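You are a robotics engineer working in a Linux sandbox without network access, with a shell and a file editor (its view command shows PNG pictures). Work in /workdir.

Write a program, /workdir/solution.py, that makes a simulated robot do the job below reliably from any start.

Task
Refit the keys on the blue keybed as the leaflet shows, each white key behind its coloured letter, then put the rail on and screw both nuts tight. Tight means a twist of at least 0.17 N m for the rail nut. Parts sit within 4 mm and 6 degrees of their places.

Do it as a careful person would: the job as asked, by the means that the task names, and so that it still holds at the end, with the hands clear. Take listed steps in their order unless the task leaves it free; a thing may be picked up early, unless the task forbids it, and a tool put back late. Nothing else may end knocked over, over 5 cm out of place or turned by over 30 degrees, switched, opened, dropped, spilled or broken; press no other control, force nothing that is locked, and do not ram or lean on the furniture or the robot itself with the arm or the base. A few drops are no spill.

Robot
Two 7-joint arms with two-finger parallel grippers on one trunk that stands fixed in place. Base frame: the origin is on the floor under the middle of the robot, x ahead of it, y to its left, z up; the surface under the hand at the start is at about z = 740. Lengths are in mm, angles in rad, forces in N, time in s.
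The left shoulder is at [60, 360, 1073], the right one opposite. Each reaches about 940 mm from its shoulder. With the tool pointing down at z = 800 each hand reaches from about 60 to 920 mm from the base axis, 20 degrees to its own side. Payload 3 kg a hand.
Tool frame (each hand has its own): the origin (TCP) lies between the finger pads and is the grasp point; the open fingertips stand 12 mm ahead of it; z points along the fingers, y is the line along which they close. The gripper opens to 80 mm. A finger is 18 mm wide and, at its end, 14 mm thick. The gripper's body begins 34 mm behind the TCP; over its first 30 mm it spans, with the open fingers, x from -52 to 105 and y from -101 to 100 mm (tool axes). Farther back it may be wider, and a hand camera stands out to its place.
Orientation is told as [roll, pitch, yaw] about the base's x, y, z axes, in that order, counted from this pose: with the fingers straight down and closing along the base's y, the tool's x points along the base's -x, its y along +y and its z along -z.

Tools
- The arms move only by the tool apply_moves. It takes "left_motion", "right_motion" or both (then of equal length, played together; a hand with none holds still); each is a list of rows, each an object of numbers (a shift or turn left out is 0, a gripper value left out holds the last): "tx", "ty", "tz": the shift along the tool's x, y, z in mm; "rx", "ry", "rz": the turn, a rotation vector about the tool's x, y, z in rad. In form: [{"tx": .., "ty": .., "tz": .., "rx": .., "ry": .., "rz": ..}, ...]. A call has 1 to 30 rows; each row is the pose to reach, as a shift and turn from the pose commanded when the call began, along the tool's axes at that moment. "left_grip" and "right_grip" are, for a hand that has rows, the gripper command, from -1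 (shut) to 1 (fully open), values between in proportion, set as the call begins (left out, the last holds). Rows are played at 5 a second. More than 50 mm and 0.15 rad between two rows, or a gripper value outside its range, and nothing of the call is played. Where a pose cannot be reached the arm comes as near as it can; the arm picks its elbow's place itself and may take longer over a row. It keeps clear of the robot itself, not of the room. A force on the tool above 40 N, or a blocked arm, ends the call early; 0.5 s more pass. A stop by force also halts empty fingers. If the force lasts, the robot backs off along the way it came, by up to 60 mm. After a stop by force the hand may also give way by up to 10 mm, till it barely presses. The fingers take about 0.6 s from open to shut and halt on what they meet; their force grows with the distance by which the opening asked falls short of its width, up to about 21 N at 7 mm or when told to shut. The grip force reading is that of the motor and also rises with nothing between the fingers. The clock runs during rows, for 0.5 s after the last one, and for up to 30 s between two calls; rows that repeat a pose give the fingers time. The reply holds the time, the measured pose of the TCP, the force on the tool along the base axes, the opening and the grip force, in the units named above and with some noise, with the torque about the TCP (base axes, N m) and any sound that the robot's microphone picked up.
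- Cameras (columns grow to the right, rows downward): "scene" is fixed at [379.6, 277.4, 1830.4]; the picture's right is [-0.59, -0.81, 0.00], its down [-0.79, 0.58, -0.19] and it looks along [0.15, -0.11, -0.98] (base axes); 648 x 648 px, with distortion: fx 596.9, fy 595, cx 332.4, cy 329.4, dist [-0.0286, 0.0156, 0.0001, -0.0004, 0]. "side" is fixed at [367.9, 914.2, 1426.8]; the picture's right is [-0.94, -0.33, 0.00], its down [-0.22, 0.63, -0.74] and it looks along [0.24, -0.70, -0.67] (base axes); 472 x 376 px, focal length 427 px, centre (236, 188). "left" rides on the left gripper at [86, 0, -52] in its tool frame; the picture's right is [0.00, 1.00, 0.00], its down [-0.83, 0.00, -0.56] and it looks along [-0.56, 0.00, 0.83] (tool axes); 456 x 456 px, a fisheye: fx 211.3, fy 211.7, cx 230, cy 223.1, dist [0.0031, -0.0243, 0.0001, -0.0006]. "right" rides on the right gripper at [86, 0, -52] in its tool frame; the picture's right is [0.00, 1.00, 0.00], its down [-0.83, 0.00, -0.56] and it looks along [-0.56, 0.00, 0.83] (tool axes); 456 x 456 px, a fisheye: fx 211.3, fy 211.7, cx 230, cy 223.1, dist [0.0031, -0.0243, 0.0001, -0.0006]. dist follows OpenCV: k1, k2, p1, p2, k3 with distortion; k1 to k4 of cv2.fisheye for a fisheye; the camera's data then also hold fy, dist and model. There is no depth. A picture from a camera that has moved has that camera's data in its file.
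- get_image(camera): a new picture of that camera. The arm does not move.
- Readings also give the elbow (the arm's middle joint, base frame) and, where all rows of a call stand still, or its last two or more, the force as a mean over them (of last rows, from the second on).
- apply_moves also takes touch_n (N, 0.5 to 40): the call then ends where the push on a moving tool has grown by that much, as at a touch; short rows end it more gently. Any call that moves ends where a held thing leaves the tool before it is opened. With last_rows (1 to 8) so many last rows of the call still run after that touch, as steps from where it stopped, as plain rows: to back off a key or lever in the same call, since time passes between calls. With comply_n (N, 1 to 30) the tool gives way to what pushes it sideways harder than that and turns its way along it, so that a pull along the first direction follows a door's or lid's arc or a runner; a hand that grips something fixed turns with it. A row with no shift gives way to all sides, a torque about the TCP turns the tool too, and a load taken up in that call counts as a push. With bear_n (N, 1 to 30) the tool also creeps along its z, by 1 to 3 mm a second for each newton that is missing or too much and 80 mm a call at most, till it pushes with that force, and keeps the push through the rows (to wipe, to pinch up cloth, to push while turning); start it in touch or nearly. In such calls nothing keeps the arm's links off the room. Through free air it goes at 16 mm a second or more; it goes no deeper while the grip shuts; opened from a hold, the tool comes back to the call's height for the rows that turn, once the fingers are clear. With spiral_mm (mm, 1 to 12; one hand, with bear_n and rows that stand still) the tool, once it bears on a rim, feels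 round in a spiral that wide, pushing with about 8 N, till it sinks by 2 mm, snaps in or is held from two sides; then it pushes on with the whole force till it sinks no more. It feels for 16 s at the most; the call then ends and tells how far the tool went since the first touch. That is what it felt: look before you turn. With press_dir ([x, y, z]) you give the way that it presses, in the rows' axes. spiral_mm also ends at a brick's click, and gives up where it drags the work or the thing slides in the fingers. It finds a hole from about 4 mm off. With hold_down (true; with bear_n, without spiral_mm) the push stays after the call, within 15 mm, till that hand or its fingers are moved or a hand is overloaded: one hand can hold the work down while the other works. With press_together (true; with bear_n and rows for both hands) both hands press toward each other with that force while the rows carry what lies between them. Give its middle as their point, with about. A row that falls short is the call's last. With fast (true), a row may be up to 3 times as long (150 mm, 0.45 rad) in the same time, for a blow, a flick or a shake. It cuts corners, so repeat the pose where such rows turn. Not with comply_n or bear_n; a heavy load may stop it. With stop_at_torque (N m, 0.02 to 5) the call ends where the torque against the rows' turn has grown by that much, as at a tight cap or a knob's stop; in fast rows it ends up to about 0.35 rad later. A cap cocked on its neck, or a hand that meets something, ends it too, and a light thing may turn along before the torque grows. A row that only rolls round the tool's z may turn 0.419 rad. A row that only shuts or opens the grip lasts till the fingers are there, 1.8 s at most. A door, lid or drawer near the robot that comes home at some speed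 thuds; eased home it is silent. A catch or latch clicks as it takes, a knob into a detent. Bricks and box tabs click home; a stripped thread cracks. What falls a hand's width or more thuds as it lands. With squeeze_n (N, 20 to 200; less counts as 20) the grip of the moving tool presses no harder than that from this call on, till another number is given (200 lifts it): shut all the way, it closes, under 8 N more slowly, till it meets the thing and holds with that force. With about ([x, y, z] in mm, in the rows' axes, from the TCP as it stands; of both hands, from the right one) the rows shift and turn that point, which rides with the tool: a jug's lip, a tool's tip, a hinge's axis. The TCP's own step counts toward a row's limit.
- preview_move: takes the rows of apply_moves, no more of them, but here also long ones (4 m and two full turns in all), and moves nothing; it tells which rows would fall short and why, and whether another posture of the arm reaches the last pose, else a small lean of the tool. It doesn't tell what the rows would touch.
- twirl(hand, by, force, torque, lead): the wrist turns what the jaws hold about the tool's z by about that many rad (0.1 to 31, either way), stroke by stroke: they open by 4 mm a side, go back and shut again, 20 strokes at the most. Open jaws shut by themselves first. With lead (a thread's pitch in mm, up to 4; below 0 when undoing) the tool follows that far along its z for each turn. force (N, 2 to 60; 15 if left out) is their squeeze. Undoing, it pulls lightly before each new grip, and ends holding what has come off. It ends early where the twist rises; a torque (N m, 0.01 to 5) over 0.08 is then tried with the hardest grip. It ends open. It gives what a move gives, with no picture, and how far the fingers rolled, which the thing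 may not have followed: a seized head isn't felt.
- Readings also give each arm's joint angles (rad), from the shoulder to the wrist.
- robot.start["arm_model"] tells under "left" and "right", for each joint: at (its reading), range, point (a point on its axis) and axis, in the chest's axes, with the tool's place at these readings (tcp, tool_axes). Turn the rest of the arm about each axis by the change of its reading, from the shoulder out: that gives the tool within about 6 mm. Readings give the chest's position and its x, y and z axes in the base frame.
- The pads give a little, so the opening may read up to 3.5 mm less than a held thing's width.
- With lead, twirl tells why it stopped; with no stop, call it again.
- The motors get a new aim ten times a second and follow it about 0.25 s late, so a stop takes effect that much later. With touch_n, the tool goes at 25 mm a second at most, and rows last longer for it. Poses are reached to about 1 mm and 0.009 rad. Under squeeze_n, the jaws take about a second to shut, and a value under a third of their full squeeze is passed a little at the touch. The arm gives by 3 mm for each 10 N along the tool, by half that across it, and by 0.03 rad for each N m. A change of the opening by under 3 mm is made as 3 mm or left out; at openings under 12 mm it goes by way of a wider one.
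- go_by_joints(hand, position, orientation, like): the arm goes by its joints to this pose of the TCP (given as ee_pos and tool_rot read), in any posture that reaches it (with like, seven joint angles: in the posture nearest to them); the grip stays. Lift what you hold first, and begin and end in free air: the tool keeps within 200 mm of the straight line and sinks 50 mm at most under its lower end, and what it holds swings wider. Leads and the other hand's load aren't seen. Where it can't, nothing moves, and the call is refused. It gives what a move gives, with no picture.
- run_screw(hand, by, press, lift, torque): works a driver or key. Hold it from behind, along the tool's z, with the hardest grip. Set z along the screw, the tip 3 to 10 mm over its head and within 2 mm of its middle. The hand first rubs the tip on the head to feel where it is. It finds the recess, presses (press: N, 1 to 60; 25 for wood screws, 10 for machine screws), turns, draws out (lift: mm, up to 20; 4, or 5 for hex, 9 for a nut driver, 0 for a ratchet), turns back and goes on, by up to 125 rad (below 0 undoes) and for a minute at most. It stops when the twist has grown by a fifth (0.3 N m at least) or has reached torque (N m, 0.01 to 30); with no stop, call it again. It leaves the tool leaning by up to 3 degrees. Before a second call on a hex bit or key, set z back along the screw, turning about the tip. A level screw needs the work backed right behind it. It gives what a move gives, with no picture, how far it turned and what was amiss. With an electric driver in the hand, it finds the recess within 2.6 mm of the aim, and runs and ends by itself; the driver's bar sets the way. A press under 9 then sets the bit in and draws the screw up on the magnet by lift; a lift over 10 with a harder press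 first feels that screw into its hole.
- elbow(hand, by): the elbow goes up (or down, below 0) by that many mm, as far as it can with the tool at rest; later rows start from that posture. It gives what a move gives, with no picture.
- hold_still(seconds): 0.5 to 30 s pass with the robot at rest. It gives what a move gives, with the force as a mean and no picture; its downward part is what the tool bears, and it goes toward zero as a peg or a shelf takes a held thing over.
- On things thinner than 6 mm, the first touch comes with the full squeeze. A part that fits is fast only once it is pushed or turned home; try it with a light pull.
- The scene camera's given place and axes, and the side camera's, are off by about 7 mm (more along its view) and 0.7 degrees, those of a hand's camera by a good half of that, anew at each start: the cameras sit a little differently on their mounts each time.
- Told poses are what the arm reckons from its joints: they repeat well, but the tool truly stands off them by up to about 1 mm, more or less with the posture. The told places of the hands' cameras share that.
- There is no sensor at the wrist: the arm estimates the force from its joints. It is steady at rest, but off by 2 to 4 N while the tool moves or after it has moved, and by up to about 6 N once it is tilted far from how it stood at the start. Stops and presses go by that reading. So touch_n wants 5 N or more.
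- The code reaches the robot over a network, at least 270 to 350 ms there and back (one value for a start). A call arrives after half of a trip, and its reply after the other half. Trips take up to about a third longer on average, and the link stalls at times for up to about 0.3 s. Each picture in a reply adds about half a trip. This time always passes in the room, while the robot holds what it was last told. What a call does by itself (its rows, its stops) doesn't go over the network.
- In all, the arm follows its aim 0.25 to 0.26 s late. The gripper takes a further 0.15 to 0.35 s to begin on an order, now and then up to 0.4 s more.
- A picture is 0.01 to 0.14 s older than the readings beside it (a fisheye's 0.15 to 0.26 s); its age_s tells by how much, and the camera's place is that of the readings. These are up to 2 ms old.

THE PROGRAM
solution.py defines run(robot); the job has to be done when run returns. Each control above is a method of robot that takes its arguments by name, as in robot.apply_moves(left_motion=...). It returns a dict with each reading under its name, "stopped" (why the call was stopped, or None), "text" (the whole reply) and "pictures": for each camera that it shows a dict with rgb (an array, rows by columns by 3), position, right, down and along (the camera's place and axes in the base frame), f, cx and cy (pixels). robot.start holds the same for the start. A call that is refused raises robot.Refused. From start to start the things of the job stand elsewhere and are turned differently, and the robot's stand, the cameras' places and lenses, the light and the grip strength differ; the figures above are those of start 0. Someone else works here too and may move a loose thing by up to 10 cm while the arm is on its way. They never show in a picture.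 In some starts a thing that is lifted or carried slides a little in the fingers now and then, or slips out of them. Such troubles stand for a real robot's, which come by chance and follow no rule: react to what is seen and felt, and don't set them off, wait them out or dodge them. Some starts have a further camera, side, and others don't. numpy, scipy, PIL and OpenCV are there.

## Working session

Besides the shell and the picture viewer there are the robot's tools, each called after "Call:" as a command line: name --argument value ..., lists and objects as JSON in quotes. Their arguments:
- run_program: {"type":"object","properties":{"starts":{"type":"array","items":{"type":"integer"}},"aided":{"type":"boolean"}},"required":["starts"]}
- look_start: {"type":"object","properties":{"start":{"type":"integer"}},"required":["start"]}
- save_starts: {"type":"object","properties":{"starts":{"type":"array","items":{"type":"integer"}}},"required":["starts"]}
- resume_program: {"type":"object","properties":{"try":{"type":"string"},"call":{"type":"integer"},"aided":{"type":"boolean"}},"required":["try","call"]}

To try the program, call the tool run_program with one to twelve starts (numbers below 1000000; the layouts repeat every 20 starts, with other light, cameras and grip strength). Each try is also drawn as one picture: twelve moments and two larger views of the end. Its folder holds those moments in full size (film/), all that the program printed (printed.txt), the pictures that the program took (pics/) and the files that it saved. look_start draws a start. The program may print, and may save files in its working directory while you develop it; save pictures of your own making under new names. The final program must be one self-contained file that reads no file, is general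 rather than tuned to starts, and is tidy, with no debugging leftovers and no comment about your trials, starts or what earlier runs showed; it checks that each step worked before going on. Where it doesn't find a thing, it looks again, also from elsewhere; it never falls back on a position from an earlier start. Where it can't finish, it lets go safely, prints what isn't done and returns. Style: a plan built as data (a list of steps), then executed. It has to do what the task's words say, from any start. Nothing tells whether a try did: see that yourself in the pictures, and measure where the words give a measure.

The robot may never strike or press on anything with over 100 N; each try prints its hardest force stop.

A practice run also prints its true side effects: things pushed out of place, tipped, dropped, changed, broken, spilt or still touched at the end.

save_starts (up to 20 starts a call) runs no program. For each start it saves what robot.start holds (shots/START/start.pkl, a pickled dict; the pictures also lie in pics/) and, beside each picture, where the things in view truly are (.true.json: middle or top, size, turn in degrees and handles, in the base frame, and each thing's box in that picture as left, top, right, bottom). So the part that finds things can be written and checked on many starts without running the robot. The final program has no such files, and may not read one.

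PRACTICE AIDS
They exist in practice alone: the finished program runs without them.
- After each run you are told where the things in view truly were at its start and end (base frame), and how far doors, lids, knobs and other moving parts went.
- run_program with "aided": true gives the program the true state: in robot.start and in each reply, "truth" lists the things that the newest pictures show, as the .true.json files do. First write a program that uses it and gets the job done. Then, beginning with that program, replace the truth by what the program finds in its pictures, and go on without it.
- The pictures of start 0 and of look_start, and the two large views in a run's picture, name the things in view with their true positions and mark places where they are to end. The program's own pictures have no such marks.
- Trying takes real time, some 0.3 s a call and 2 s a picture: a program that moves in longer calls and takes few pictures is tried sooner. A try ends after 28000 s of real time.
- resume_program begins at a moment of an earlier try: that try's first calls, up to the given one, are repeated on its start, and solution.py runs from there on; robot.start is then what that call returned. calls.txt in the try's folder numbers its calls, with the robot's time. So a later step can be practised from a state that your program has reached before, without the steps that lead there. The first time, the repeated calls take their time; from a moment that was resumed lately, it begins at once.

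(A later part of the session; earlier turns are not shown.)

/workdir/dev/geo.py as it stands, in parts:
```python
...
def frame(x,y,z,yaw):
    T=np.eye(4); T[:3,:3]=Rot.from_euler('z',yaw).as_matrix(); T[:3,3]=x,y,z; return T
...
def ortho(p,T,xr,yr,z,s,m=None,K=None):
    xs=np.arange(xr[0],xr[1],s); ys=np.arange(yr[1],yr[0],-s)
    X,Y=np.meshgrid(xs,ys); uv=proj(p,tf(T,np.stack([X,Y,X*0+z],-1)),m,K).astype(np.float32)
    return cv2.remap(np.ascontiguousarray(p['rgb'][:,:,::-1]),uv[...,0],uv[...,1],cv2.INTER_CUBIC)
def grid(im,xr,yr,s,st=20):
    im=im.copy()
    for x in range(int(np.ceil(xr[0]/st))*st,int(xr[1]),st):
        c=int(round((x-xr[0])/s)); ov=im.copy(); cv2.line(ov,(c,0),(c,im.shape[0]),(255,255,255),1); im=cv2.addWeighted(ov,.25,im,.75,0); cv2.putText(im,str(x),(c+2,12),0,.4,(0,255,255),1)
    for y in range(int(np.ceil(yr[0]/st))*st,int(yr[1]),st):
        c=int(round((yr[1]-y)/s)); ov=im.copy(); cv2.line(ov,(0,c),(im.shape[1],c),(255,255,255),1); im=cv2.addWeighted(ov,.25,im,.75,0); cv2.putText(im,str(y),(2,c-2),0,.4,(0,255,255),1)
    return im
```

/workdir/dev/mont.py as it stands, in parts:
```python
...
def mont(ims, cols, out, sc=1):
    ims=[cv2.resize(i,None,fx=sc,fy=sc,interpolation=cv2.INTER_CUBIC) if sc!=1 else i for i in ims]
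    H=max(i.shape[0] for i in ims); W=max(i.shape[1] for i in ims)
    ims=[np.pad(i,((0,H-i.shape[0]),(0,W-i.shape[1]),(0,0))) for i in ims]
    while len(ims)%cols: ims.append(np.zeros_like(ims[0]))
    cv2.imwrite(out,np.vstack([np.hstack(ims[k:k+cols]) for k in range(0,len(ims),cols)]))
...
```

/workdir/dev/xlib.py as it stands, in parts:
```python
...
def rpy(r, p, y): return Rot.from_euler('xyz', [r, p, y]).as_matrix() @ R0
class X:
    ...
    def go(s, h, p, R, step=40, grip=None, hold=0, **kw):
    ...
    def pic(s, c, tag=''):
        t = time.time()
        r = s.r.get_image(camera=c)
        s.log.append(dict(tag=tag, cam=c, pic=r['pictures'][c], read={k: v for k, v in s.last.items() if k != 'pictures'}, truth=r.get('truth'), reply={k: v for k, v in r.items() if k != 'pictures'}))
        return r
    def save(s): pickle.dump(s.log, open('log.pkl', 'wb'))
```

View /workdir/v/a.png

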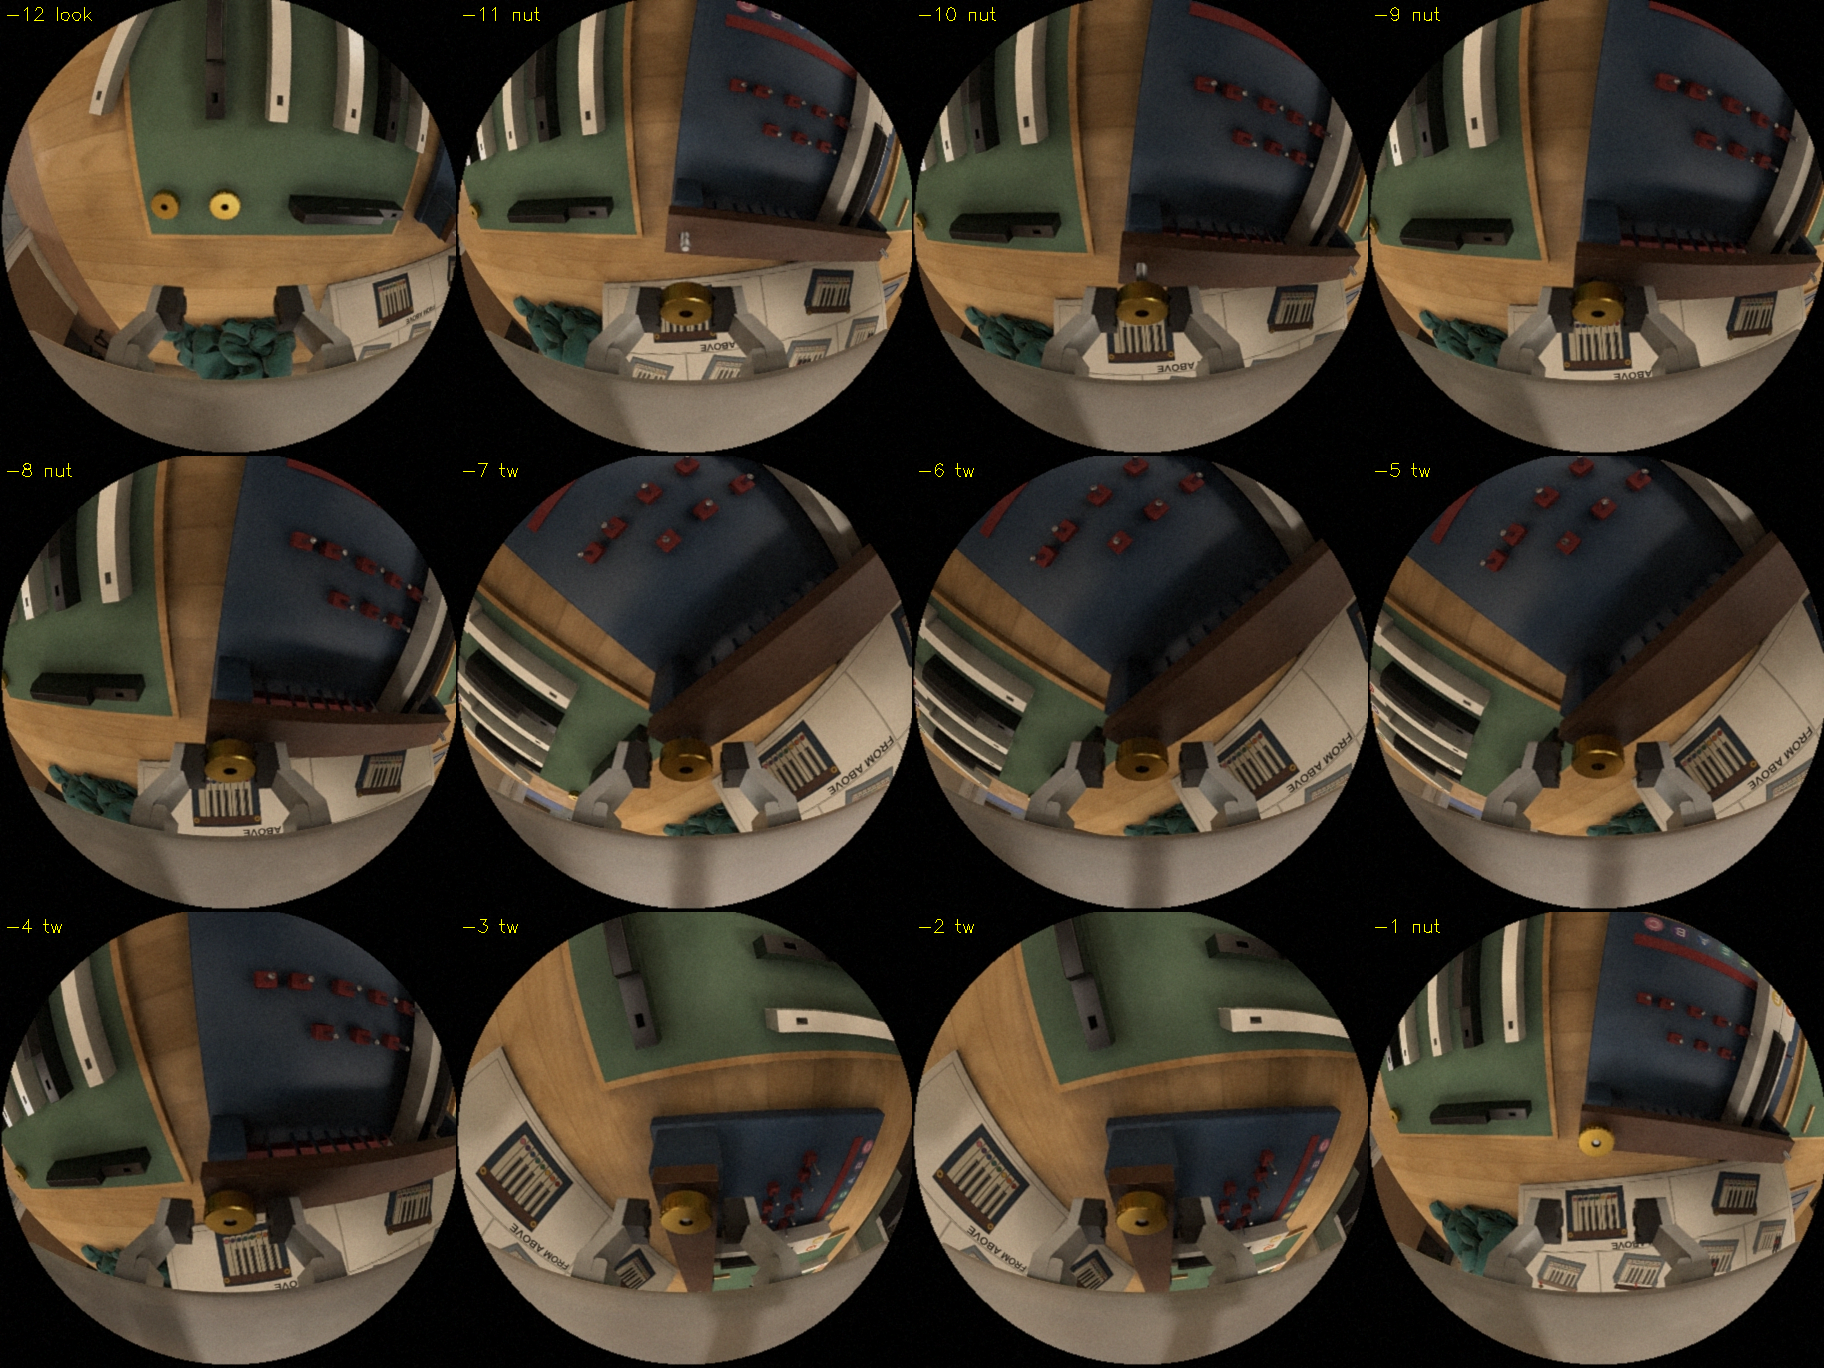

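```bash
cd /workdir; cat > dev/t6.py <<'EOF'
from ba import *
ims=[]
for s in (19,1,4,7,13,12):
    d=pickle.load(open(f'shots/{s}/start.pkl','rb'))
    xr=(-700,500);yr=(330,1250)
    ims.append(grid(ortho(d['pictures']['scene'],frame(0,0,740,-np.pi/2),xr,yr,0,2),xr,yr,2,100))
mont(ims,3,'v/a.png')
EOF
python3 dev/t6.py; python3 - <<'EOF'
import pickle
for s in (19,1,4,7,13,12):
    d=pickle.load(open(f'/workdir/shots/{s}/start.pkl','rb')); print(s,d['pictures']['scene']['position'])
EOF
```

```text
19 [ 622.9  208.  1858.5]
1 [ 348.4  414.  2159.8]
4 [ 162.3  118.9 2111.9]
7 [ 119.5  398.1 2142.3]
13 [ 465.5  183.5 1849.6]
12 [ 606.7  -13.5 1859.1]
```

View /workdir/v/a.png

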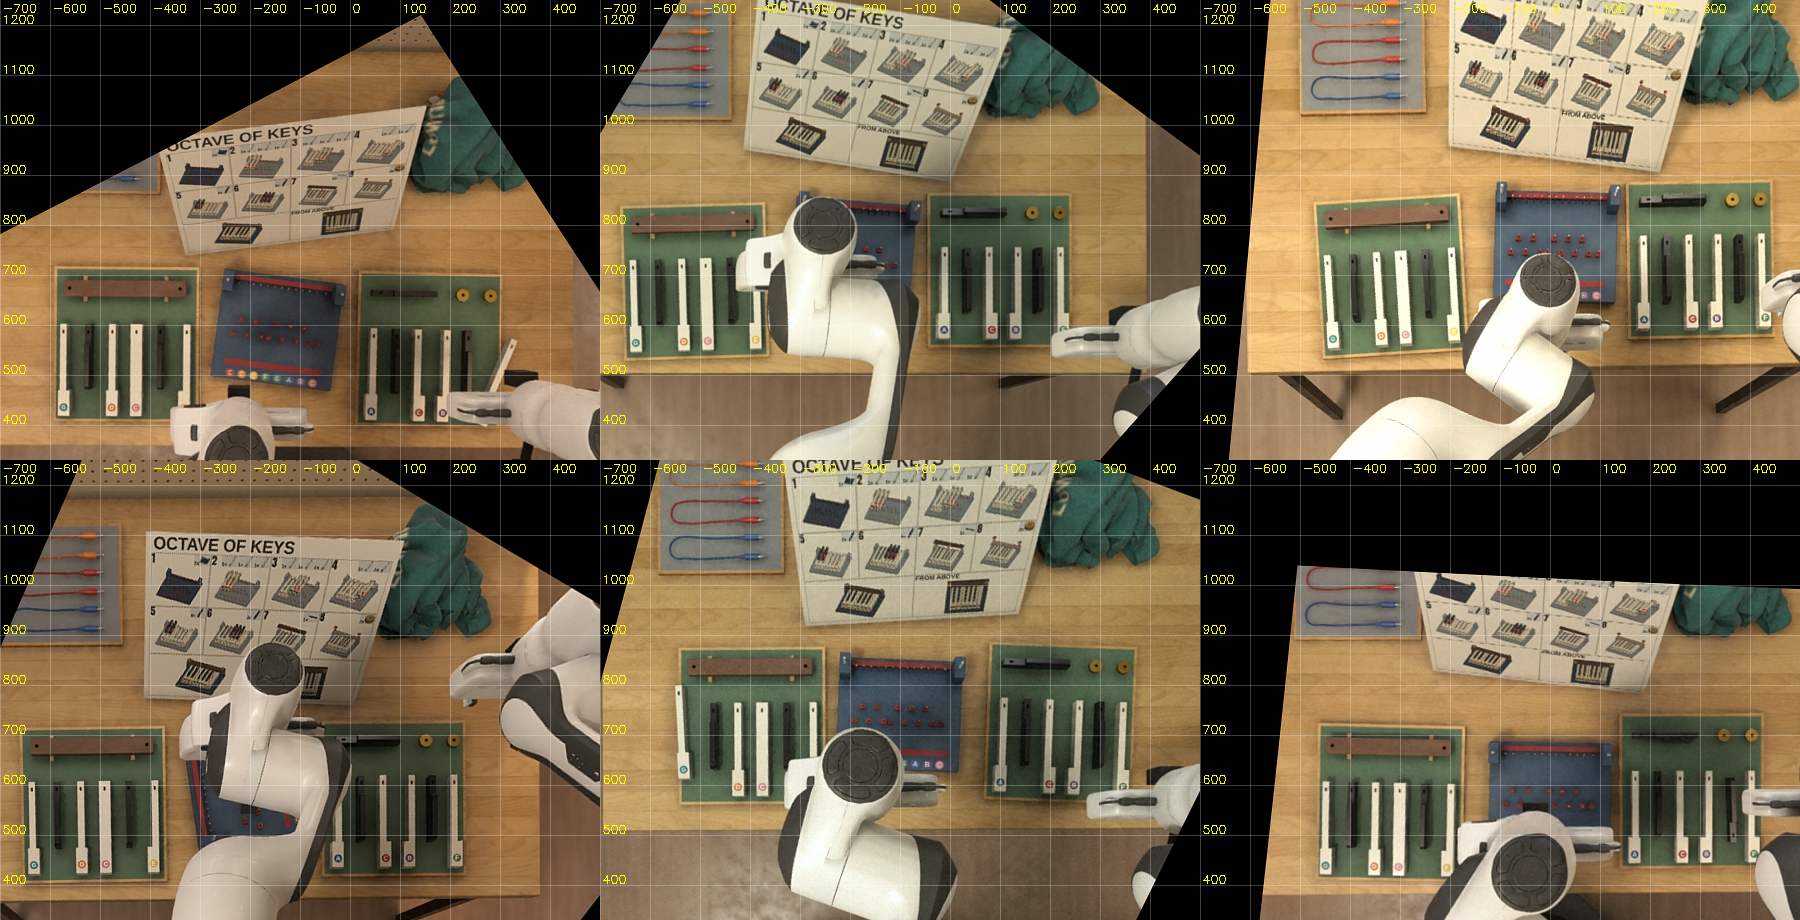

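```bash
cd /workdir; cat > dev/t7.py <<'EOF'
from ba import *
import json
np.set_printoptions(precision=2,suppress=True,linewidth=200)
ims=[]; D={}
for s in range(20):
    d=pickle.load(open(f'shots/{s}/start.pkl','rb'))
    for c in ('left','right'):
        p=d['pictures'][c]; 
        if (s,c) in [(k,'left') for k in (1,3,5,9,11,13,15,17)]+[(k,'right') for k in (1,7,9,10)]: ims.append(np.ascontiguousarray(p['rgb'][40:400,:,::-1]))
        im=p['rgb'].astype(float); b=im[400:440,170:290].reshape(-1,3)
        mn=im.min(2)[:370]; t=np.percentile(mn[mn>5],[97,99.5]); wh=im[:370][(mn>=t[0])&(mn<=t[1])].mean(0)
        noise=np.median(np.abs(im[400:440,170:290,1]-ndi.gaussian_filter(im[400:440,170:290,1],2)))*1.48
        if s%2==0: print(s,c,'body',b.mean(0).round(),(b.mean(0)/b.mean(0)[1]),'white',wh.round(),wh/wh[1],'noise %.1f'%noise)
mont(ims,4,'v/a.png')
EOF
python3 dev/t7.py
```

```text
0 left body [168. 156. 132.] [1.08 1.   0.85] white [249. 244. 221.] [1.02 1.   0.91] noise 1.1
0 right body [178. 161. 129.] [1.11 1.   0.81] white [236. 218. 174.] [1.09 1.   0.8 ] noise 0.8
2 left body [120. 109.  91.] [1.1  1.   0.83] white [225. 218. 191.] [1.03 1.   0.88] noise 0.9
2 right body [123. 112.  93.] [1.1  1.   0.84] white [232. 227. 200.] [1.03 1.   0.88] noise 1.0
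4 left body [147. 129. 105.] [1.14 1.   0.81] white [252. 241. 211.] [1.05 1.   0.87] noise 1.3
4 right body [156. 142. 115.] [1.1  1.   0.81] white [253. 249. 222.] [1.02 1.   0.89] noise 2.0
6 left body [129. 116.  96.] [1.11 1.   0.82] white [246. 236. 202.] [1.04 1.   0.86] noise 1.8
6 right body [121. 107.  92.] [1.13 1.   0.86] white [218. 200. 175.] [1.09 1.   0.88] noise 1.0
8 left body [137. 129. 113.] [1.06 1.   0.88] white [237. 233. 212.] [1.01 1.   0.91] noise 1.0
8 right body [115. 106.  92.] [1.09 1.   0.87] white [208. 201. 181.] [1.04 1.   0.9 ] noise 1.9
10 left body [158. 146. 128.] [1.08 1.   0.88] white [245. 238. 213.] [1.03 1.   0.9 ] noise 1.8
10 right body [162. 144. 122.] [1.12 1.   0.85] white [239. 220. 187.] [1.09 1.   0.85] noise 1.0
12 left body [124. 109.  95.] [1.14 1.   0.87] white [242. 222. 194.] [1.09 1.   0.87] noise 1.7
12 right body [112.  95.  80.] [1.18 1.   0.85] white [226. 203. 177.] [1.11 1.   0.87] noise 2.1
14 left body [123. 113. 100.] [1.09 1.   0.88] white [241. 230. 206.] [1.05 1.   0.9 ] noise 1.3
14 right body [108. 100.  89.] [1.07 1.   0.88] white [210. 202. 180.] [1.04 1.   0.89] noise 0.9
16 left body [143. 129. 112.] [1.11 1.   0.87] white [254. 251. 237.] [1.01 1.   0.95] noise 0.7
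16 right body [145. 133. 117.] [1.09 1.   0.88] white [253. 252. 239.] [1.   1.   0.95] noise 1.9
18 left body [109. 106. 101.] [1.03 1.   0.95] white [176. 173. 160.] [1.02 1.   0.93] noise 1.1
18 right body [134. 122. 112.] [1.09 1.   0.92] white [208. 188. 167.] [1.11 1.   0.89] noise 1.8
```

View /workdir/v/a.png

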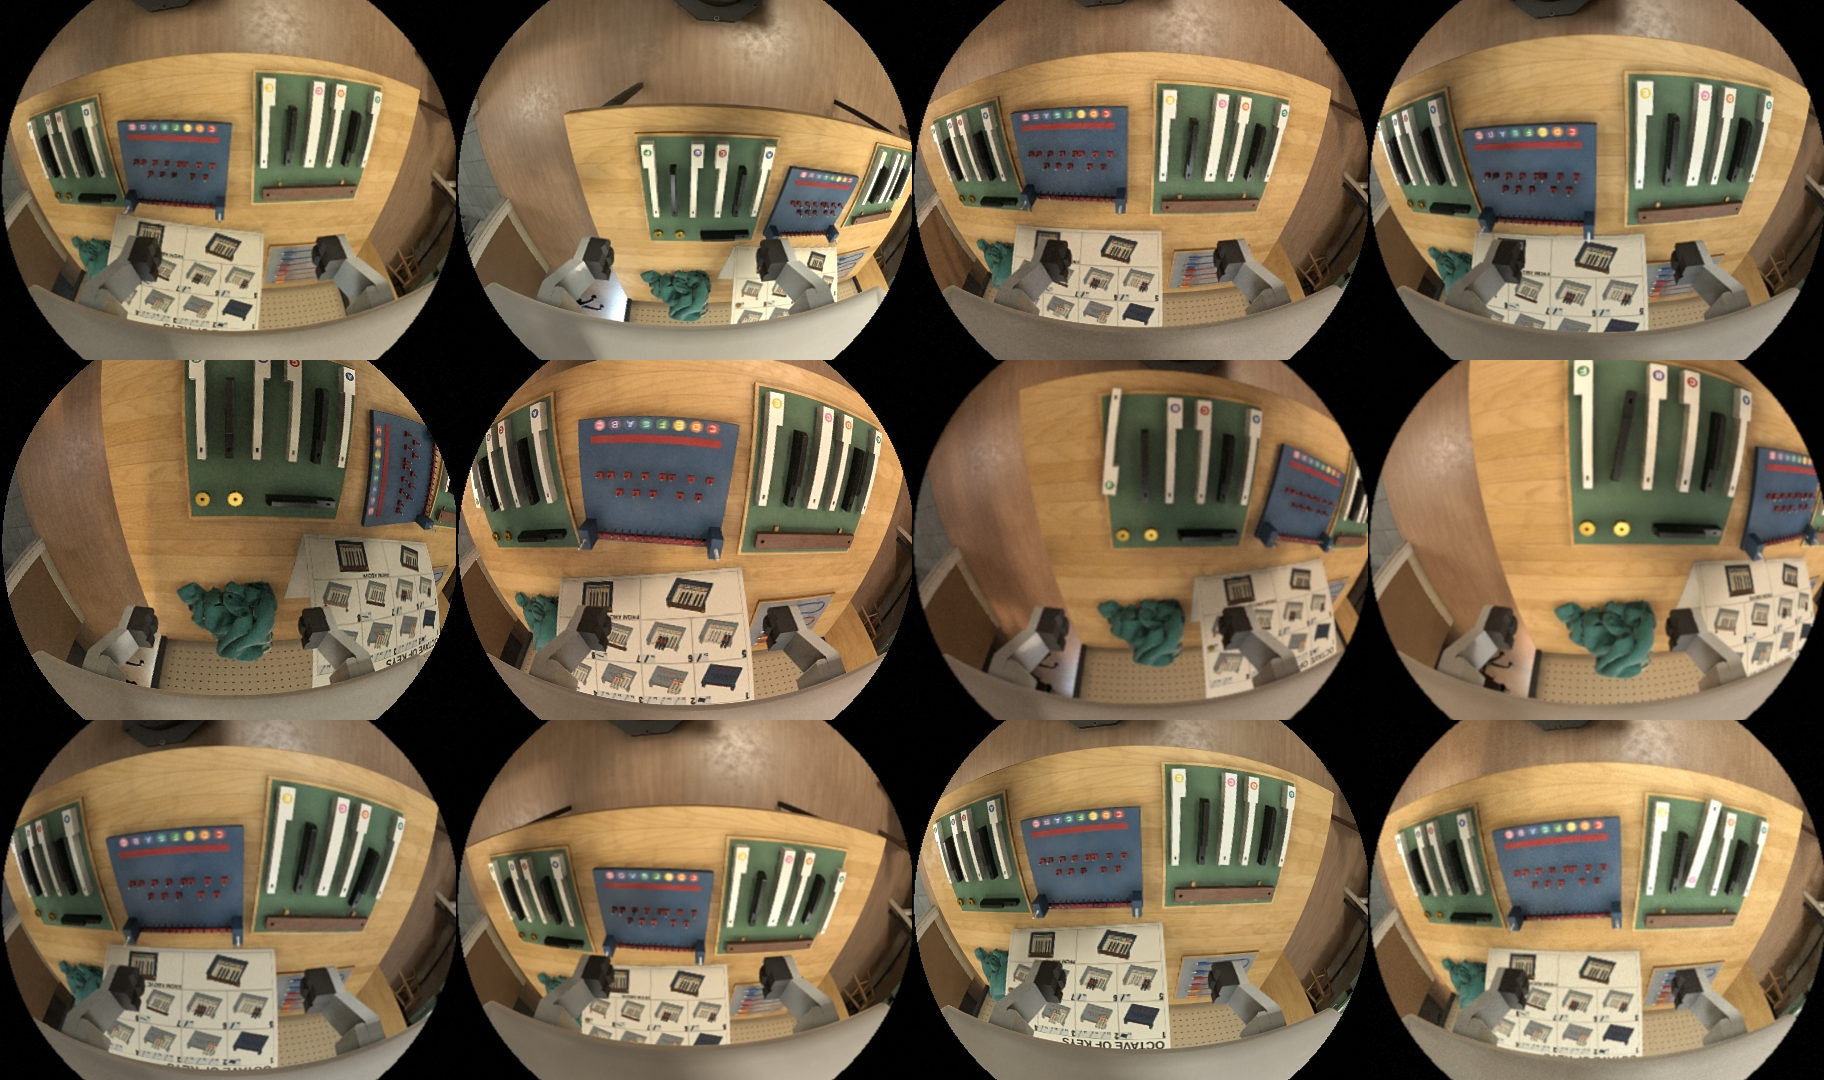

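```bash
cd /workdir; cat dev/xlib.py > solution.py; cat >> solution.py <<'EOF'
import io, contextlib
def run(robot):
    x = X(robot)
    T = {t['name']: t for t in robot.start['truth']}
    c = np.array(T['blue keybed']['centre'])
    with contextlib.redirect_stdout(io.StringIO()):
        x.go('right', [400, -560, 1020], rpy(0, 0, 0))
        for h, s in (('left', 1), ('right', -1)):
            sh = np.array([60, 360 * s])
            for dx, dy, z, roll, yaw in [(-30, 130, 950, 0, 0), (-60, 0, 900, 0, -.5), (-60, 100, 900, -.35, -1.3), (-20, 280, 930, 0, 0), (-50, 310, 900, .35, 1.2), (-20, 400, 930, 0, 0)]:
                p = c[:2] + [dx, s * dy]; d = np.linalg.norm(p - sh); p = sh + (p - sh) * min(1, 740 / d)
                R = Rot.from_euler('x', roll * s).as_matrix() @ rpy(0, 0, yaw * s)
                x.go(h, [*p, z], R, step=48); x.pic(h, 'survey')
            x.go(h, [400, 560 * s, 1020], rpy(0, 0, 0), step=48)
        x.pic('scene', 'scene')
    x.save()
EOF
```

```text
(no output)
```

Call:
run_program --starts '[0,1,7,13,14,17]' --aided true

```text
start 0: the program ran to its end; ended at 49 s after 28 calls; force stops 0; side effects: none; picture: runs/006_start0/film.png
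truly, at the start (base frame, mm): blue keybed middle [689.0, 141.0, 781.0], turned -94.0 degrees; red dot key middle [620.0, -127.0, 759.0], turned -90.0 degrees; black key middle [631.0, 516.0, 764.0], turned -91.0 degrees; orange dot key middle [604.0, 470.0, 759.0], turned -91.0 degrees; black key middle [646.0, -80.0, 764.0], turned -90.0 degrees; yellow dot key middle [600.0, 329.0, 759.0], turned -91.0 degrees; green dot key middle [620.0, -268.0, 759.0], turned -90.0 degrees; black key middle [627.0, 375.0, 764.0], turned -91.0 degrees; teal dot key middle [640.0, 581.0, 759.0], turned -90.0 degrees; black key middle [646.0, -221.0, 764.0], turned -90.0 degrees; blue dot key middle [643.0, -31.0, 759.0], turned 85.0 degrees; black key middle [780.0, -94.0, 764.0], turned 0.0 degrees; purple dot key middle [609.0, -168.0, 759.0], turned 88.0 degrees; pink dot key middle [603.0, 423.0, 759.0], turned -91.0 degrees; key rail middle [763.0, 442.0, 763.0], turned -91.0 degrees; rail nut middle [780.0, -210.0, 756.0], turned -90.0 degrees
truly, at the end (base frame, mm): blue keybed middle [689.0, 141.0, 781.0], turned -94.0 degrees; red dot key middle [620.0, -127.0, 759.0], turned -90.0 degrees; black key middle [631.0, 516.0, 764.0], turned -91.0 degrees; orange dot key middle [604.0, 470.0, 759.0], turned -91.0 degrees; black key middle [646.0, -80.0, 764.0], turned -90.0 degrees; yellow dot key middle [600.0, 329.0, 759.0], turned -91.0 degrees; green dot key middle [620.0, -268.0, 759.0], turned -90.0 degrees; black key middle [627.0, 375.0, 764.0], turned -91.0 degrees; teal dot key middle [640.0, 581.0, 759.0], turned -90.0 degrees; black key middle [646.0, -221.0, 764.0], turned -90.0 degrees; blue dot key middle [643.0, -31.0, 759.0], turned 85.0 degrees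; black key middle [780.0, -94.0, 764.0], turned 0.0 degrees; purple dot key middle [609.0, -168.0, 759.0], turned 88.0 degrees; pink dot key middle [603.0, 423.0, 759.0], turned -91.0 degrees; key rail middle [763.0, 442.0, 763.0], turned -91.0 degrees; rail nut middle [780.0, -210.0, 756.0], turned -90.0 degrees

start 1: the program ran to its end; ended at 51 s after 28 calls; force stops 0; side effects: none; picture: runs/006_start1/film.png
truly, at the start (base frame, mm): blue keybed middle [749.0, 195.0, 781.0], turned -95.0 degrees; red dot key middle [670.0, -77.0, 759.0], turned -90.0 degrees; black key middle [671.0, 578.0, 764.0], turned -88.0 degrees; orange dot key middle [647.0, 531.0, 759.0], turned -88.0 degrees; black key middle [696.0, -30.0, 764.0], turned -90.0 degrees; yellow dot key middle [651.0, 390.0, 759.0], turned -88.0 degrees; green dot key middle [670.0, -218.0, 759.0], turned -90.0 degrees; black key middle [675.0, 437.0, 764.0], turned -88.0 degrees; teal dot key middle [644.0, 625.0, 759.0], turned -88.0 degrees; black key middle [696.0, -171.0, 764.0], turned -90.0 degrees; blue dot key middle [670.0, 17.0, 759.0], turned -90.0 degrees; black key middle [830.0, -44.0, 764.0], turned 0.0 degrees; purple dot key middle [670.0, -124.0, 759.0], turned -90.0 degrees; pink dot key middle [648.0, 484.0, 759.0], turned -88.0 degrees; key rail middle [807.0, 512.0, 763.0], turned -88.0 degrees; rail nut middle [830.0, -160.0, 756.0], turned -90.0 degrees
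truly, at the end (base frame, mm): blue keybed middle [749.0, 195.0, 781.0], turned -95.0 degrees; red dot key middle [670.0, -77.0, 759.0], turned -90.0 degrees; black key middle [671.0, 578.0, 764.0], turned -88.0 degrees; orange dot key middle [647.0, 531.0, 759.0], turned -88.0 degrees; black key middle [696.0, -30.0, 764.0], turned -90.0 degrees; yellow dot key middle [651.0, 390.0, 759.0], turned -88.0 degrees; green dot key middle [670.0, -218.0, 759.0], turned -90.0 degrees; black key middle [675.0, 437.0, 764.0], turned -88.0 degrees; teal dot key middle [644.0, 625.0, 759.0], turned -88.0 degrees; black key middle [696.0, -171.0, 764.0], turned -90.0 degrees; blue dot key middle [670.0, 17.0, 759.0], turned -90.0 degrees; black key middle [830.0, -44.0, 764.0], turned 0.0 degrees; purple dot key middle [670.0, -124.0, 759.0], turned -90.0 degrees; pink dot key middle [648.0, 484.0, 759.0], turned -88.0 degrees; key rail middle [807.0, 512.0, 763.0], turned -88.0 degrees; rail nut middle [830.0, -160.0, 756.0], turned -90.0 degrees

start 7: the program ran to its end; ended at 44 s after 28 calls; force stops 0; side effects: none; picture: runs/006_start7/film.png
truly, at the start (base frame, mm): blue keybed middle [587.0, 198.0, 781.0], turned 8.0 degrees; red dot key middle [510.0, -78.0, 759.0], turned -90.0 degrees; black key middle [529.0, 568.0, 764.0], turned -90.0 degrees; orange dot key middle [503.0, 521.0, 759.0], turned -90.0 degrees; black key middle [536.0, -31.0, 764.0], turned -90.0 degrees; yellow dot key middle [504.0, 380.0, 759.0], turned -90.0 degrees; green dot key middle [509.0, -219.0, 759.0], turned -90.0 degrees; black key middle [530.0, 427.0, 764.0], turned -90.0 degrees; teal dot key middle [503.0, 615.0, 759.0], turned -90.0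 degrees; black key middle [536.0, -172.0, 764.0], turned -90.0 degrees; blue dot key middle [510.0, 16.0, 759.0], turned -90.0 degrees; black key middle [670.0, -46.0, 764.0], turned 0.0 degrees; purple dot key middle [510.0, -125.0, 759.0], turned -90.0 degrees; pink dot key middle [503.0, 474.0, 759.0], turned -90.0 degrees; key rail middle [663.0, 498.0, 763.0], turned -90.0 degrees; rail nut middle [670.0, -162.0, 756.0], turned -90.0 degrees
truly, at the end (base frame, mm): blue keybed middle [587.0, 198.0, 781.0], turned 8.0 degrees; red dot key middle [510.0, -78.0, 759.0], turned -90.0 degrees; black key middle [529.0, 568.0, 764.0], turned -90.0 degrees; orange dot key middle [503.0, 521.0, 759.0], turned -90.0 degrees; black key middle [536.0, -31.0, 764.0], turned -90.0 degrees; yellow dot key middle [504.0, 380.0, 759.0], turned -90.0 degrees; green dot key middle [509.0, -219.0, 759.0], turned -90.0 degrees; black key middle [530.0, 427.0, 764.0], turned -90.0 degrees; teal dot key middle [503.0, 615.0, 759.0], turned -90.0 degrees; black key middle [536.0, -172.0, 764.0], turned -90.0 degrees; blue dot key middle [510.0, 16.0, 759.0], turned -90.0 degrees; black key middle [670.0, -46.0, 764.0], turned 0.0 degrees; purple dot key middle [510.0, -125.0, 759.0], turned -90.0 degrees; pink dot key middle [503.0, 474.0, 759.0], turned -90.0 degrees; key rail middle [663.0, 498.0, 763.0], turned -90.0 degrees; rail nut middle [670.0, -162.0, 756.0], turned -90.0 degrees

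start 13: the program ran to its end; ended at 48 s after 28 calls; force stops 0; side effects: none; picture: runs/006_start13/film.png
truly, at the start (base frame, mm): blue keybed middle [738.0, 111.0, 781.0], turned -93.0 degrees; red dot key middle [672.0, -179.0, 759.0], turned -92.0 degrees; black key middle [696.0, 470.0, 764.0], turned -90.0 degrees; orange dot key middle [670.0, 423.0, 759.0], turned -90.0 degrees; black key middle [701.0, -134.0, 764.0], turned -92.0 degrees; yellow dot key middle [670.0, 282.0, 759.0], turned -90.0 degrees; green dot key middle [666.0, -320.0, 759.0], turned -92.0 degrees; black key middle [696.0, 329.0, 764.0], turned -90.0 degrees; teal dot key middle [704.0, 532.0, 759.0], turned -87.0 degrees; black key middle [694.0, -274.0, 764.0], turned -92.0 degrees; blue dot key middle [677.0, -85.0, 759.0], turned -92.0 degrees; black key middle [834.0, -154.0, 764.0], turned -2.0 degrees; purple dot key middle [670.0, -226.0, 759.0], turned -92.0 degrees; pink dot key middle [670.0, 376.0, 759.0], turned -90.0 degrees; key rail middle [830.0, 400.0, 763.0], turned -90.0 degrees; rail nut middle [829.0, -270.0, 756.0], turned -92.0 degrees
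truly, at the end (base frame, mm): blue keybed middle [738.0, 111.0, 781.0], turned -93.0 degrees; red dot key middle [672.0, -179.0, 759.0], turned -92.0 degrees; black key middle [696.0, 470.0, 764.0], turned -90.0 degrees; orange dot key middle [670.0, 423.0, 759.0], turned -90.0 degrees; black key middle [701.0, -134.0, 764.0], turned -92.0 degrees; yellow dot key middle [670.0, 282.0, 759.0], turned -90.0 degrees; green dot key middle [666.0, -320.0, 759.0], turned -92.0 degrees; black key middle [696.0, 329.0, 764.0], turned -90.0 degrees; teal dot key middle [704.0, 532.0, 759.0], turned -87.0 degrees; black key middle [694.0, -274.0, 764.0], turned -92.0 degrees; blue dot key middle [677.0, -85.0, 759.0], turned -92.0 degrees; black key middle [834.0, -154.0, 764.0], turned -2.0 degrees; purple dot key middle [670.0, -226.0, 759.0], turned -92.0 degrees; pink dot key middle [670.0, 376.0, 759.0], turned -90.0 degrees; key rail middle [830.0, 400.0, 763.0], turned -90.0 degrees; rail nut middle [829.0, -270.0, 756.0], turned -92.0 degrees

start 14: the program ran to its end; ended at 51 s after 28 calls; force stops 0; side effects: none; picture: runs/006_start14/film.png
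truly, at the start (base frame, mm): blue keybed middle [704.0, 35.0, 781.0], turned -90.0 degrees; red dot key middle [598.0, -225.0, 759.0], turned -90.0 degrees; black key middle [643.0, 420.0, 764.0], turned -87.0 degrees; orange dot key middle [620.0, 371.0, 759.0], turned -87.0 degrees; black key middle [624.0, -178.0, 764.0], turned -90.0 degrees; yellow dot key middle [629.0, 230.0, 759.0], turned -87.0 degrees; green dot key middle [586.0, -372.0, 759.0], turned -75.0 degrees; black key middle [652.0, 279.0, 764.0], turned -87.0 degrees; teal dot key middle [614.0, 465.0, 759.0], turned -87.0 degrees; black key middle [625.0, -319.0, 764.0], turned -90.0 degrees; blue dot key middle [598.0, -131.0, 759.0], turned -90.0 degrees; black key middle [770.0, -202.0, 764.0], turned 91.0 degrees; purple dot key middle [599.0, -272.0, 759.0], turned -90.0 degrees; pink dot key middle [623.0, 324.0, 759.0], turned -87.0 degrees; key rail middle [781.0, 357.0, 763.0], turned -87.0 degrees; rail nut middle [759.0, -308.0, 756.0], turned -90.0 degrees
truly, at the end (base frame, mm): blue keybed middle [704.0, 35.0, 781.0], turned -90.0 degrees; red dot key middle [598.0, -225.0, 759.0], turned -90.0 degrees; black key middle [643.0, 420.0, 764.0], turned -87.0 degrees; orange dot key middle [620.0, 371.0, 759.0], turned -87.0 degrees; black key middle [624.0, -178.0, 764.0], turned -90.0 degrees; yellow dot key middle [629.0, 230.0, 759.0], turned -87.0 degrees; green dot key middle [586.0, -372.0, 759.0], turned -75.0 degrees; black key middle [652.0, 279.0, 764.0], turned -87.0 degrees; teal dot key middle [614.0, 465.0, 759.0], turned -87.0 degrees; black key middle [625.0, -319.0, 764.0], turned -90.0 degrees; blue dot key middle [598.0, -131.0, 759.0], turned -90.0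 degrees; black key middle [770.0, -202.0, 764.0], turned 91.0 degrees; purple dot key middle [599.0, -272.0, 759.0], turned -90.0 degrees; pink dot key middle [623.0, 324.0, 759.0], turned -87.0 degrees; key rail middle [781.0, 357.0, 763.0], turned -87.0 degrees; rail nut middle [759.0, -308.0, 756.0], turned -90.0 degrees

start 17: the program ran to its end; ended at 43 s after 28 calls; force stops 0; side effects: none; picture: runs/006_start17/film.png
truly, at the start (base frame, mm): blue keybed middle [676.0, 100.0, 781.0], turned -87.0 degrees; red dot key middle [620.0, -177.0, 759.0], turned -90.0 degrees; black key middle [646.0, 470.0, 764.0], turned -90.0 degrees; orange dot key middle [620.0, 423.0, 759.0], turned -90.0 degrees; black key middle [646.0, -130.0, 764.0], turned -90.0 degrees; yellow dot key middle [620.0, 282.0, 759.0], turned -90.0 degrees; green dot key middle [620.0, -318.0, 759.0], turned -90.0 degrees; black key middle [646.0, 329.0, 764.0], turned -90.0 degrees; teal dot key middle [620.0, 517.0, 759.0], turned -90.0 degrees; black key middle [646.0, -271.0, 764.0], turned -90.0 degrees; blue dot key middle [620.0, -83.0, 759.0], turned -90.0 degrees; black key middle [780.0, -144.0, 764.0], turned 0.0 degrees; purple dot key middle [620.0, -224.0, 759.0], turned -90.0 degrees; pink dot key middle [602.0, 372.0, 759.0], turned 82.0 degrees; key rail middle [780.0, 400.0, 763.0], turned -90.0 degrees; rail nut middle [780.0, -260.0, 756.0], turned -90.0 degrees
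truly, at the end (base frame, mm): blue keybed middle [676.0, 100.0, 781.0], turned -87.0 degrees; red dot key middle [620.0, -177.0, 759.0], turned -90.0 degrees; black key middle [646.0, 470.0, 764.0], turned -90.0 degrees; orange dot key middle [620.0, 423.0, 759.0], turned -90.0 degrees; black key middle [646.0, -130.0, 764.0], turned -90.0 degrees; yellow dot key middle [620.0, 282.0, 759.0], turned -90.0 degrees; green dot key middle [620.0, -318.0, 759.0], turned -90.0 degrees; black key middle [646.0, 329.0, 764.0], turned -90.0 degrees; teal dot key middle [620.0, 517.0, 759.0], turned -90.0 degrees; black key middle [646.0, -271.0, 764.0], turned -90.0 degrees; blue dot key middle [620.0, -83.0, 759.0], turned -90.0 degrees; black key middle [780.0, -144.0, 764.0], turned 0.0 degrees; purple dot key middle [620.0, -224.0, 759.0], turned -90.0 degrees; pink dot key middle [602.0, 372.0, 759.0], turned 82.0 degrees; key rail middle [780.0, 400.0, 763.0], turned -90.0 degrees; rail nut middle [780.0, -260.0, 756.0], turned -90.0 degrees
```

```bash
cd /workdir
cat dev/xlib.py > solution.py; cat >> solution.py <<'EOF'
def run(robot):
    x = X(robot)
    g = lambda w: w / 40 - 1
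    def bedT():
        t = [t for t in x.pic('scene')['truth'] if 'keybed' in t['name']][0]; print('BED', t['centre'], t['yaw'])
        RB = Rot.from_euler('z', t['yaw'], degrees=True).as_matrix(); B = np.array([*t['centre'][:2], 740.])
        return (lambda a, b, c: B + RB @ np.array([a, b, c])), np.radians(t['yaw'] + 90)
    x.go('right', [400, -560, 1020], rpy(0, 0, 0))
    h = 'left'; bed, yaw = bedT()
    for d in (760, 785, 795, 802):
        x.go(h, [60 + d * np.cos(.35), 360 - d * np.sin(.35), 850], rpy(0, 0, 0))
    R = rpy(0, -.22, yaw)
    x.go(h, bed(-108, 82, 110), R, grip=g(32)); x.pic(h)
    x.go(h, bed(-108, 82, 60), R, step=8, touch_n=6); x.go(h, x.cmd[h][0], R, grip=-1, hold=3); x.pic(h)
    for k in range(3):
        x.go(h, x.cmd[h][0] + [-27, 0, 0], R, step=5); print(x.last[h + '_torque']); bedT()
    x.go(h, x.cmd[h][0], R, grip=g(32), hold=2); x.go(h, x.cmd[h][0] + [0, 0, 60], R)
    bed, yaw = bedT(); R = rpy(0, 0, yaw)
    x.go(h, bed(0, -45, 110), R, grip=1); x.go(h, bed(0, -45, 40), R); x.go(h, bed(0, -45, 25), R, step=3, touch_n=12)
    x.go(h, x.cmd[h][0] + [-10, 0, 0], R, step=2, bear_n=15); bedT()
    x.go(h, x.cmd[h][0] + [0, 0, 100], R)
    x.save()
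EOF
```

```text
(no output)
```

Call:
run_program --starts '[4]' --aided true

```text
start 4: the program ran to its end; ended at 38 s after 26 calls; force stops 0; side effects: none; picture: runs/007_start4/film.png
truly, at the start (base frame, mm): blue keybed middle [748.0, -14.0, 781.0], turned -92.0 degrees; red dot key middle [670.0, -277.0, 759.0], turned -90.0 degrees; black key middle [671.0, 379.0, 764.0], turned -87.0 degrees; orange dot key middle [647.0, 331.0, 759.0], turned -87.0 degrees; black key middle [696.0, -230.0, 764.0], turned -90.0 degrees; yellow dot key middle [653.0, 190.0, 759.0], turned -87.0 degrees; green dot key middle [670.0, -417.0, 759.0], turned -90.0 degrees; black key middle [677.0, 238.0, 764.0], turned -87.0 degrees; teal dot key middle [643.0, 425.0, 759.0], turned -87.0 degrees; black key middle [696.0, -371.0, 764.0], turned -90.0 degrees; blue dot key middle [670.0, -183.0, 759.0], turned -90.0 degrees; black key middle [830.0, -244.0, 764.0], turned 0.0 degrees; purple dot key middle [670.0, -324.0, 759.0], turned -90.0 degrees; pink dot key middle [649.0, 284.0, 759.0], turned -87.0 degrees; key rail middle [808.0, 314.0, 763.0], turned -87.0 degrees; rail nut middle [830.0, -360.0, 756.0], turned -90.0 degrees
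truly, at the end (base frame, mm): blue keybed middle [691.0, -21.0, 781.0], turned -84.0 degrees; red dot key middle [670.0, -277.0, 759.0], turned -90.0 degrees; black key middle [671.0, 379.0, 764.0], turned -87.0 degrees; orange dot key middle [647.0, 331.0, 759.0], turned -87.0 degrees; black key middle [696.0, -230.0, 764.0], turned -90.0 degrees; yellow dot key middle [653.0, 190.0, 759.0], turned -87.0 degrees; green dot key middle [670.0, -417.0, 759.0], turned -90.0 degrees; black key middle [677.0, 238.0, 764.0], turned -87.0 degrees; teal dot key middle [643.0, 425.0, 759.0], turned -87.0 degrees; black key middle [696.0, -371.0, 764.0], turned -90.0 degrees; blue dot key middle [670.0, -183.0, 759.0], turned -90.0 degrees; black key middle [830.0, -244.0, 764.0], turned 0.0 degrees; purple dot key middle [670.0, -324.0, 759.0], turned -90.0 degrees; pink dot key middle [649.0, 284.0, 759.0], turned -87.0 degrees; key rail middle [808.0, 314.0, 763.0], turned -87.0 degrees; rail nut middle [830.0, -360.0, 756.0], turned -90.0 degrees
right go [ 400. -560. 1020.] err [-1.1  0.  -0.4] [0.002 0.    0.   ] F [0.2, 1.2, 1.1] w 80.0 0.1 None [] t 2.1 1.4
BED [748.0, -14.0, 781.0] -92.0
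left go [773.9  99.4 850. ] err [-0.   0.2  0.4] [ 0.     0.002 -0.001] F [-2.6, -1.2, 1.0] w 80.0 0.1 None [] t 5.4 1.6
left go [797.4  90.8 850. ] err [-0.  -0.2  0.6] [0. 0. 0.] F [-0.7, -0.6, 0.2] w 80.0 0.0 None [] t 6.5 0.6
left go [806.8  87.4 850. ] err [-0.4 -0.2 -0.3] [0. 0. 0.] F [-1.8, -1.3, 0.4] w 80.0 0.1 None [] t 7.6 0.9
left go [813.4  85.  850. ] err [0.6 0.4 1. ] [ 0.    -0.002  0.   ] F [-2.3, -0.6, 0.9] w 80.0 0.0 None [] t 8.7 1.2
left go [833.7  91.1 850. ] err [-0.2 -0.4  0.2] [0.    0.003 0.002] F [0.4, -1.5, 1.4] w 31.9 0.1 None [] t 10.4 1.0
left go [833.7  91.1 800. ] err [ 0.2 -0.1 -0.4] [0.    0.003 0.002] F [0.0, -0.8, 0.9] w 31.9 0.0 None [] t 13.9 1.9
left go [833.7  91.1 800. ] err [-0.2 -1.   0.1] [ 0.     0.003 -0.003] F [0.4, -3.9, -0.3] w 19.9 25.4 None [] t 15.9 3.1
left go [806.7  91.1 800. ] err [ 3.6  3.7 -0.1] [ 0.003 -0.003  0.018] F [7.6, 1.6, -0.6] w 20.5 24.5 None [] t 18.6 1.9
[0.56, 0.12, 0.55]
BED [732.0, -14.0, 781.0] -89.0
left go [779.7  91.1 800. ] err [ 2.1  3.7 -0.1] [ 0.005 -0.     0.02 ] F [7.6, 0.6, 0.8] w 21.7 24.9 None [] t 21.3 2.0
[0.39, 0.3, 0.41]
BED [710.0, -18.0, 781.0] -86.0
left go [752.7  91.1 800. ] err [ 3.4  3.6 -0.2] [ 0.005 -0.     0.02 ] F [8.2, 0.9, 2.0] w 22.4 25.0 None [] t 23.9 2.5
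[0.46, 0.4, 0.45]
BED [691.0, -21.0, 781.0] -84.0
left go [752.7  91.1 800. ] err [ 3.4  3.7 -0.1] [ 0.009 -0.     0.023] F [0.5, -1.5, 1.2] w 32.1 0.0 None [] t 26.6 1.4
left go [752.7  91.1 860. ] err [-0.4  0.3  0.1] [ 0.     0.004 -0.001] F [1.2, -1.0, -1.4] w 32.1 0.1 None [] t 27.9 1.0
BED [691.0, -21.0, 781.0] -84.0
left go [646.2 -25.7 850. ] err [-0.3  0.5  0.9] [ 0.001 -0.005  0.005] F [-1.5, -0.6, -1.0] w 79.4 0.0 None [] t 30.1 1.0
left go [646.2 -25.7 780. ] err [0.5 0.1 0.5] [ 0.    -0.002  0.002] F [-1.4, -2.4, 0.6] w 79.4 0.1 None [] t 31.5 1.0
left go [646.2 -25.7 765. ] err [ 0.7 -0.5  5.6] [0.    0.    0.002] F [-4.8, 0.2, 9.9] w 79.6 0.1 None [] t 33.4 1.3
left go [636.2 -25.7 765. ] err [5.1 0.1 5.4] [ 0.001 -0.009  0.001] F [6.2, 0.6, 13.2] w 79.4 0.0 None [] t 35.3 2.5
BED [691.0, -21.0, 781.0] -84.0
left go [636.2 -25.7 865. ] err [ 0.1  0.2 -3.2] [ 0.    -0.002  0.001] F [0.0, -1.4, 0.0] w 79.4 0.0 None [] t 37.3 1.5
```

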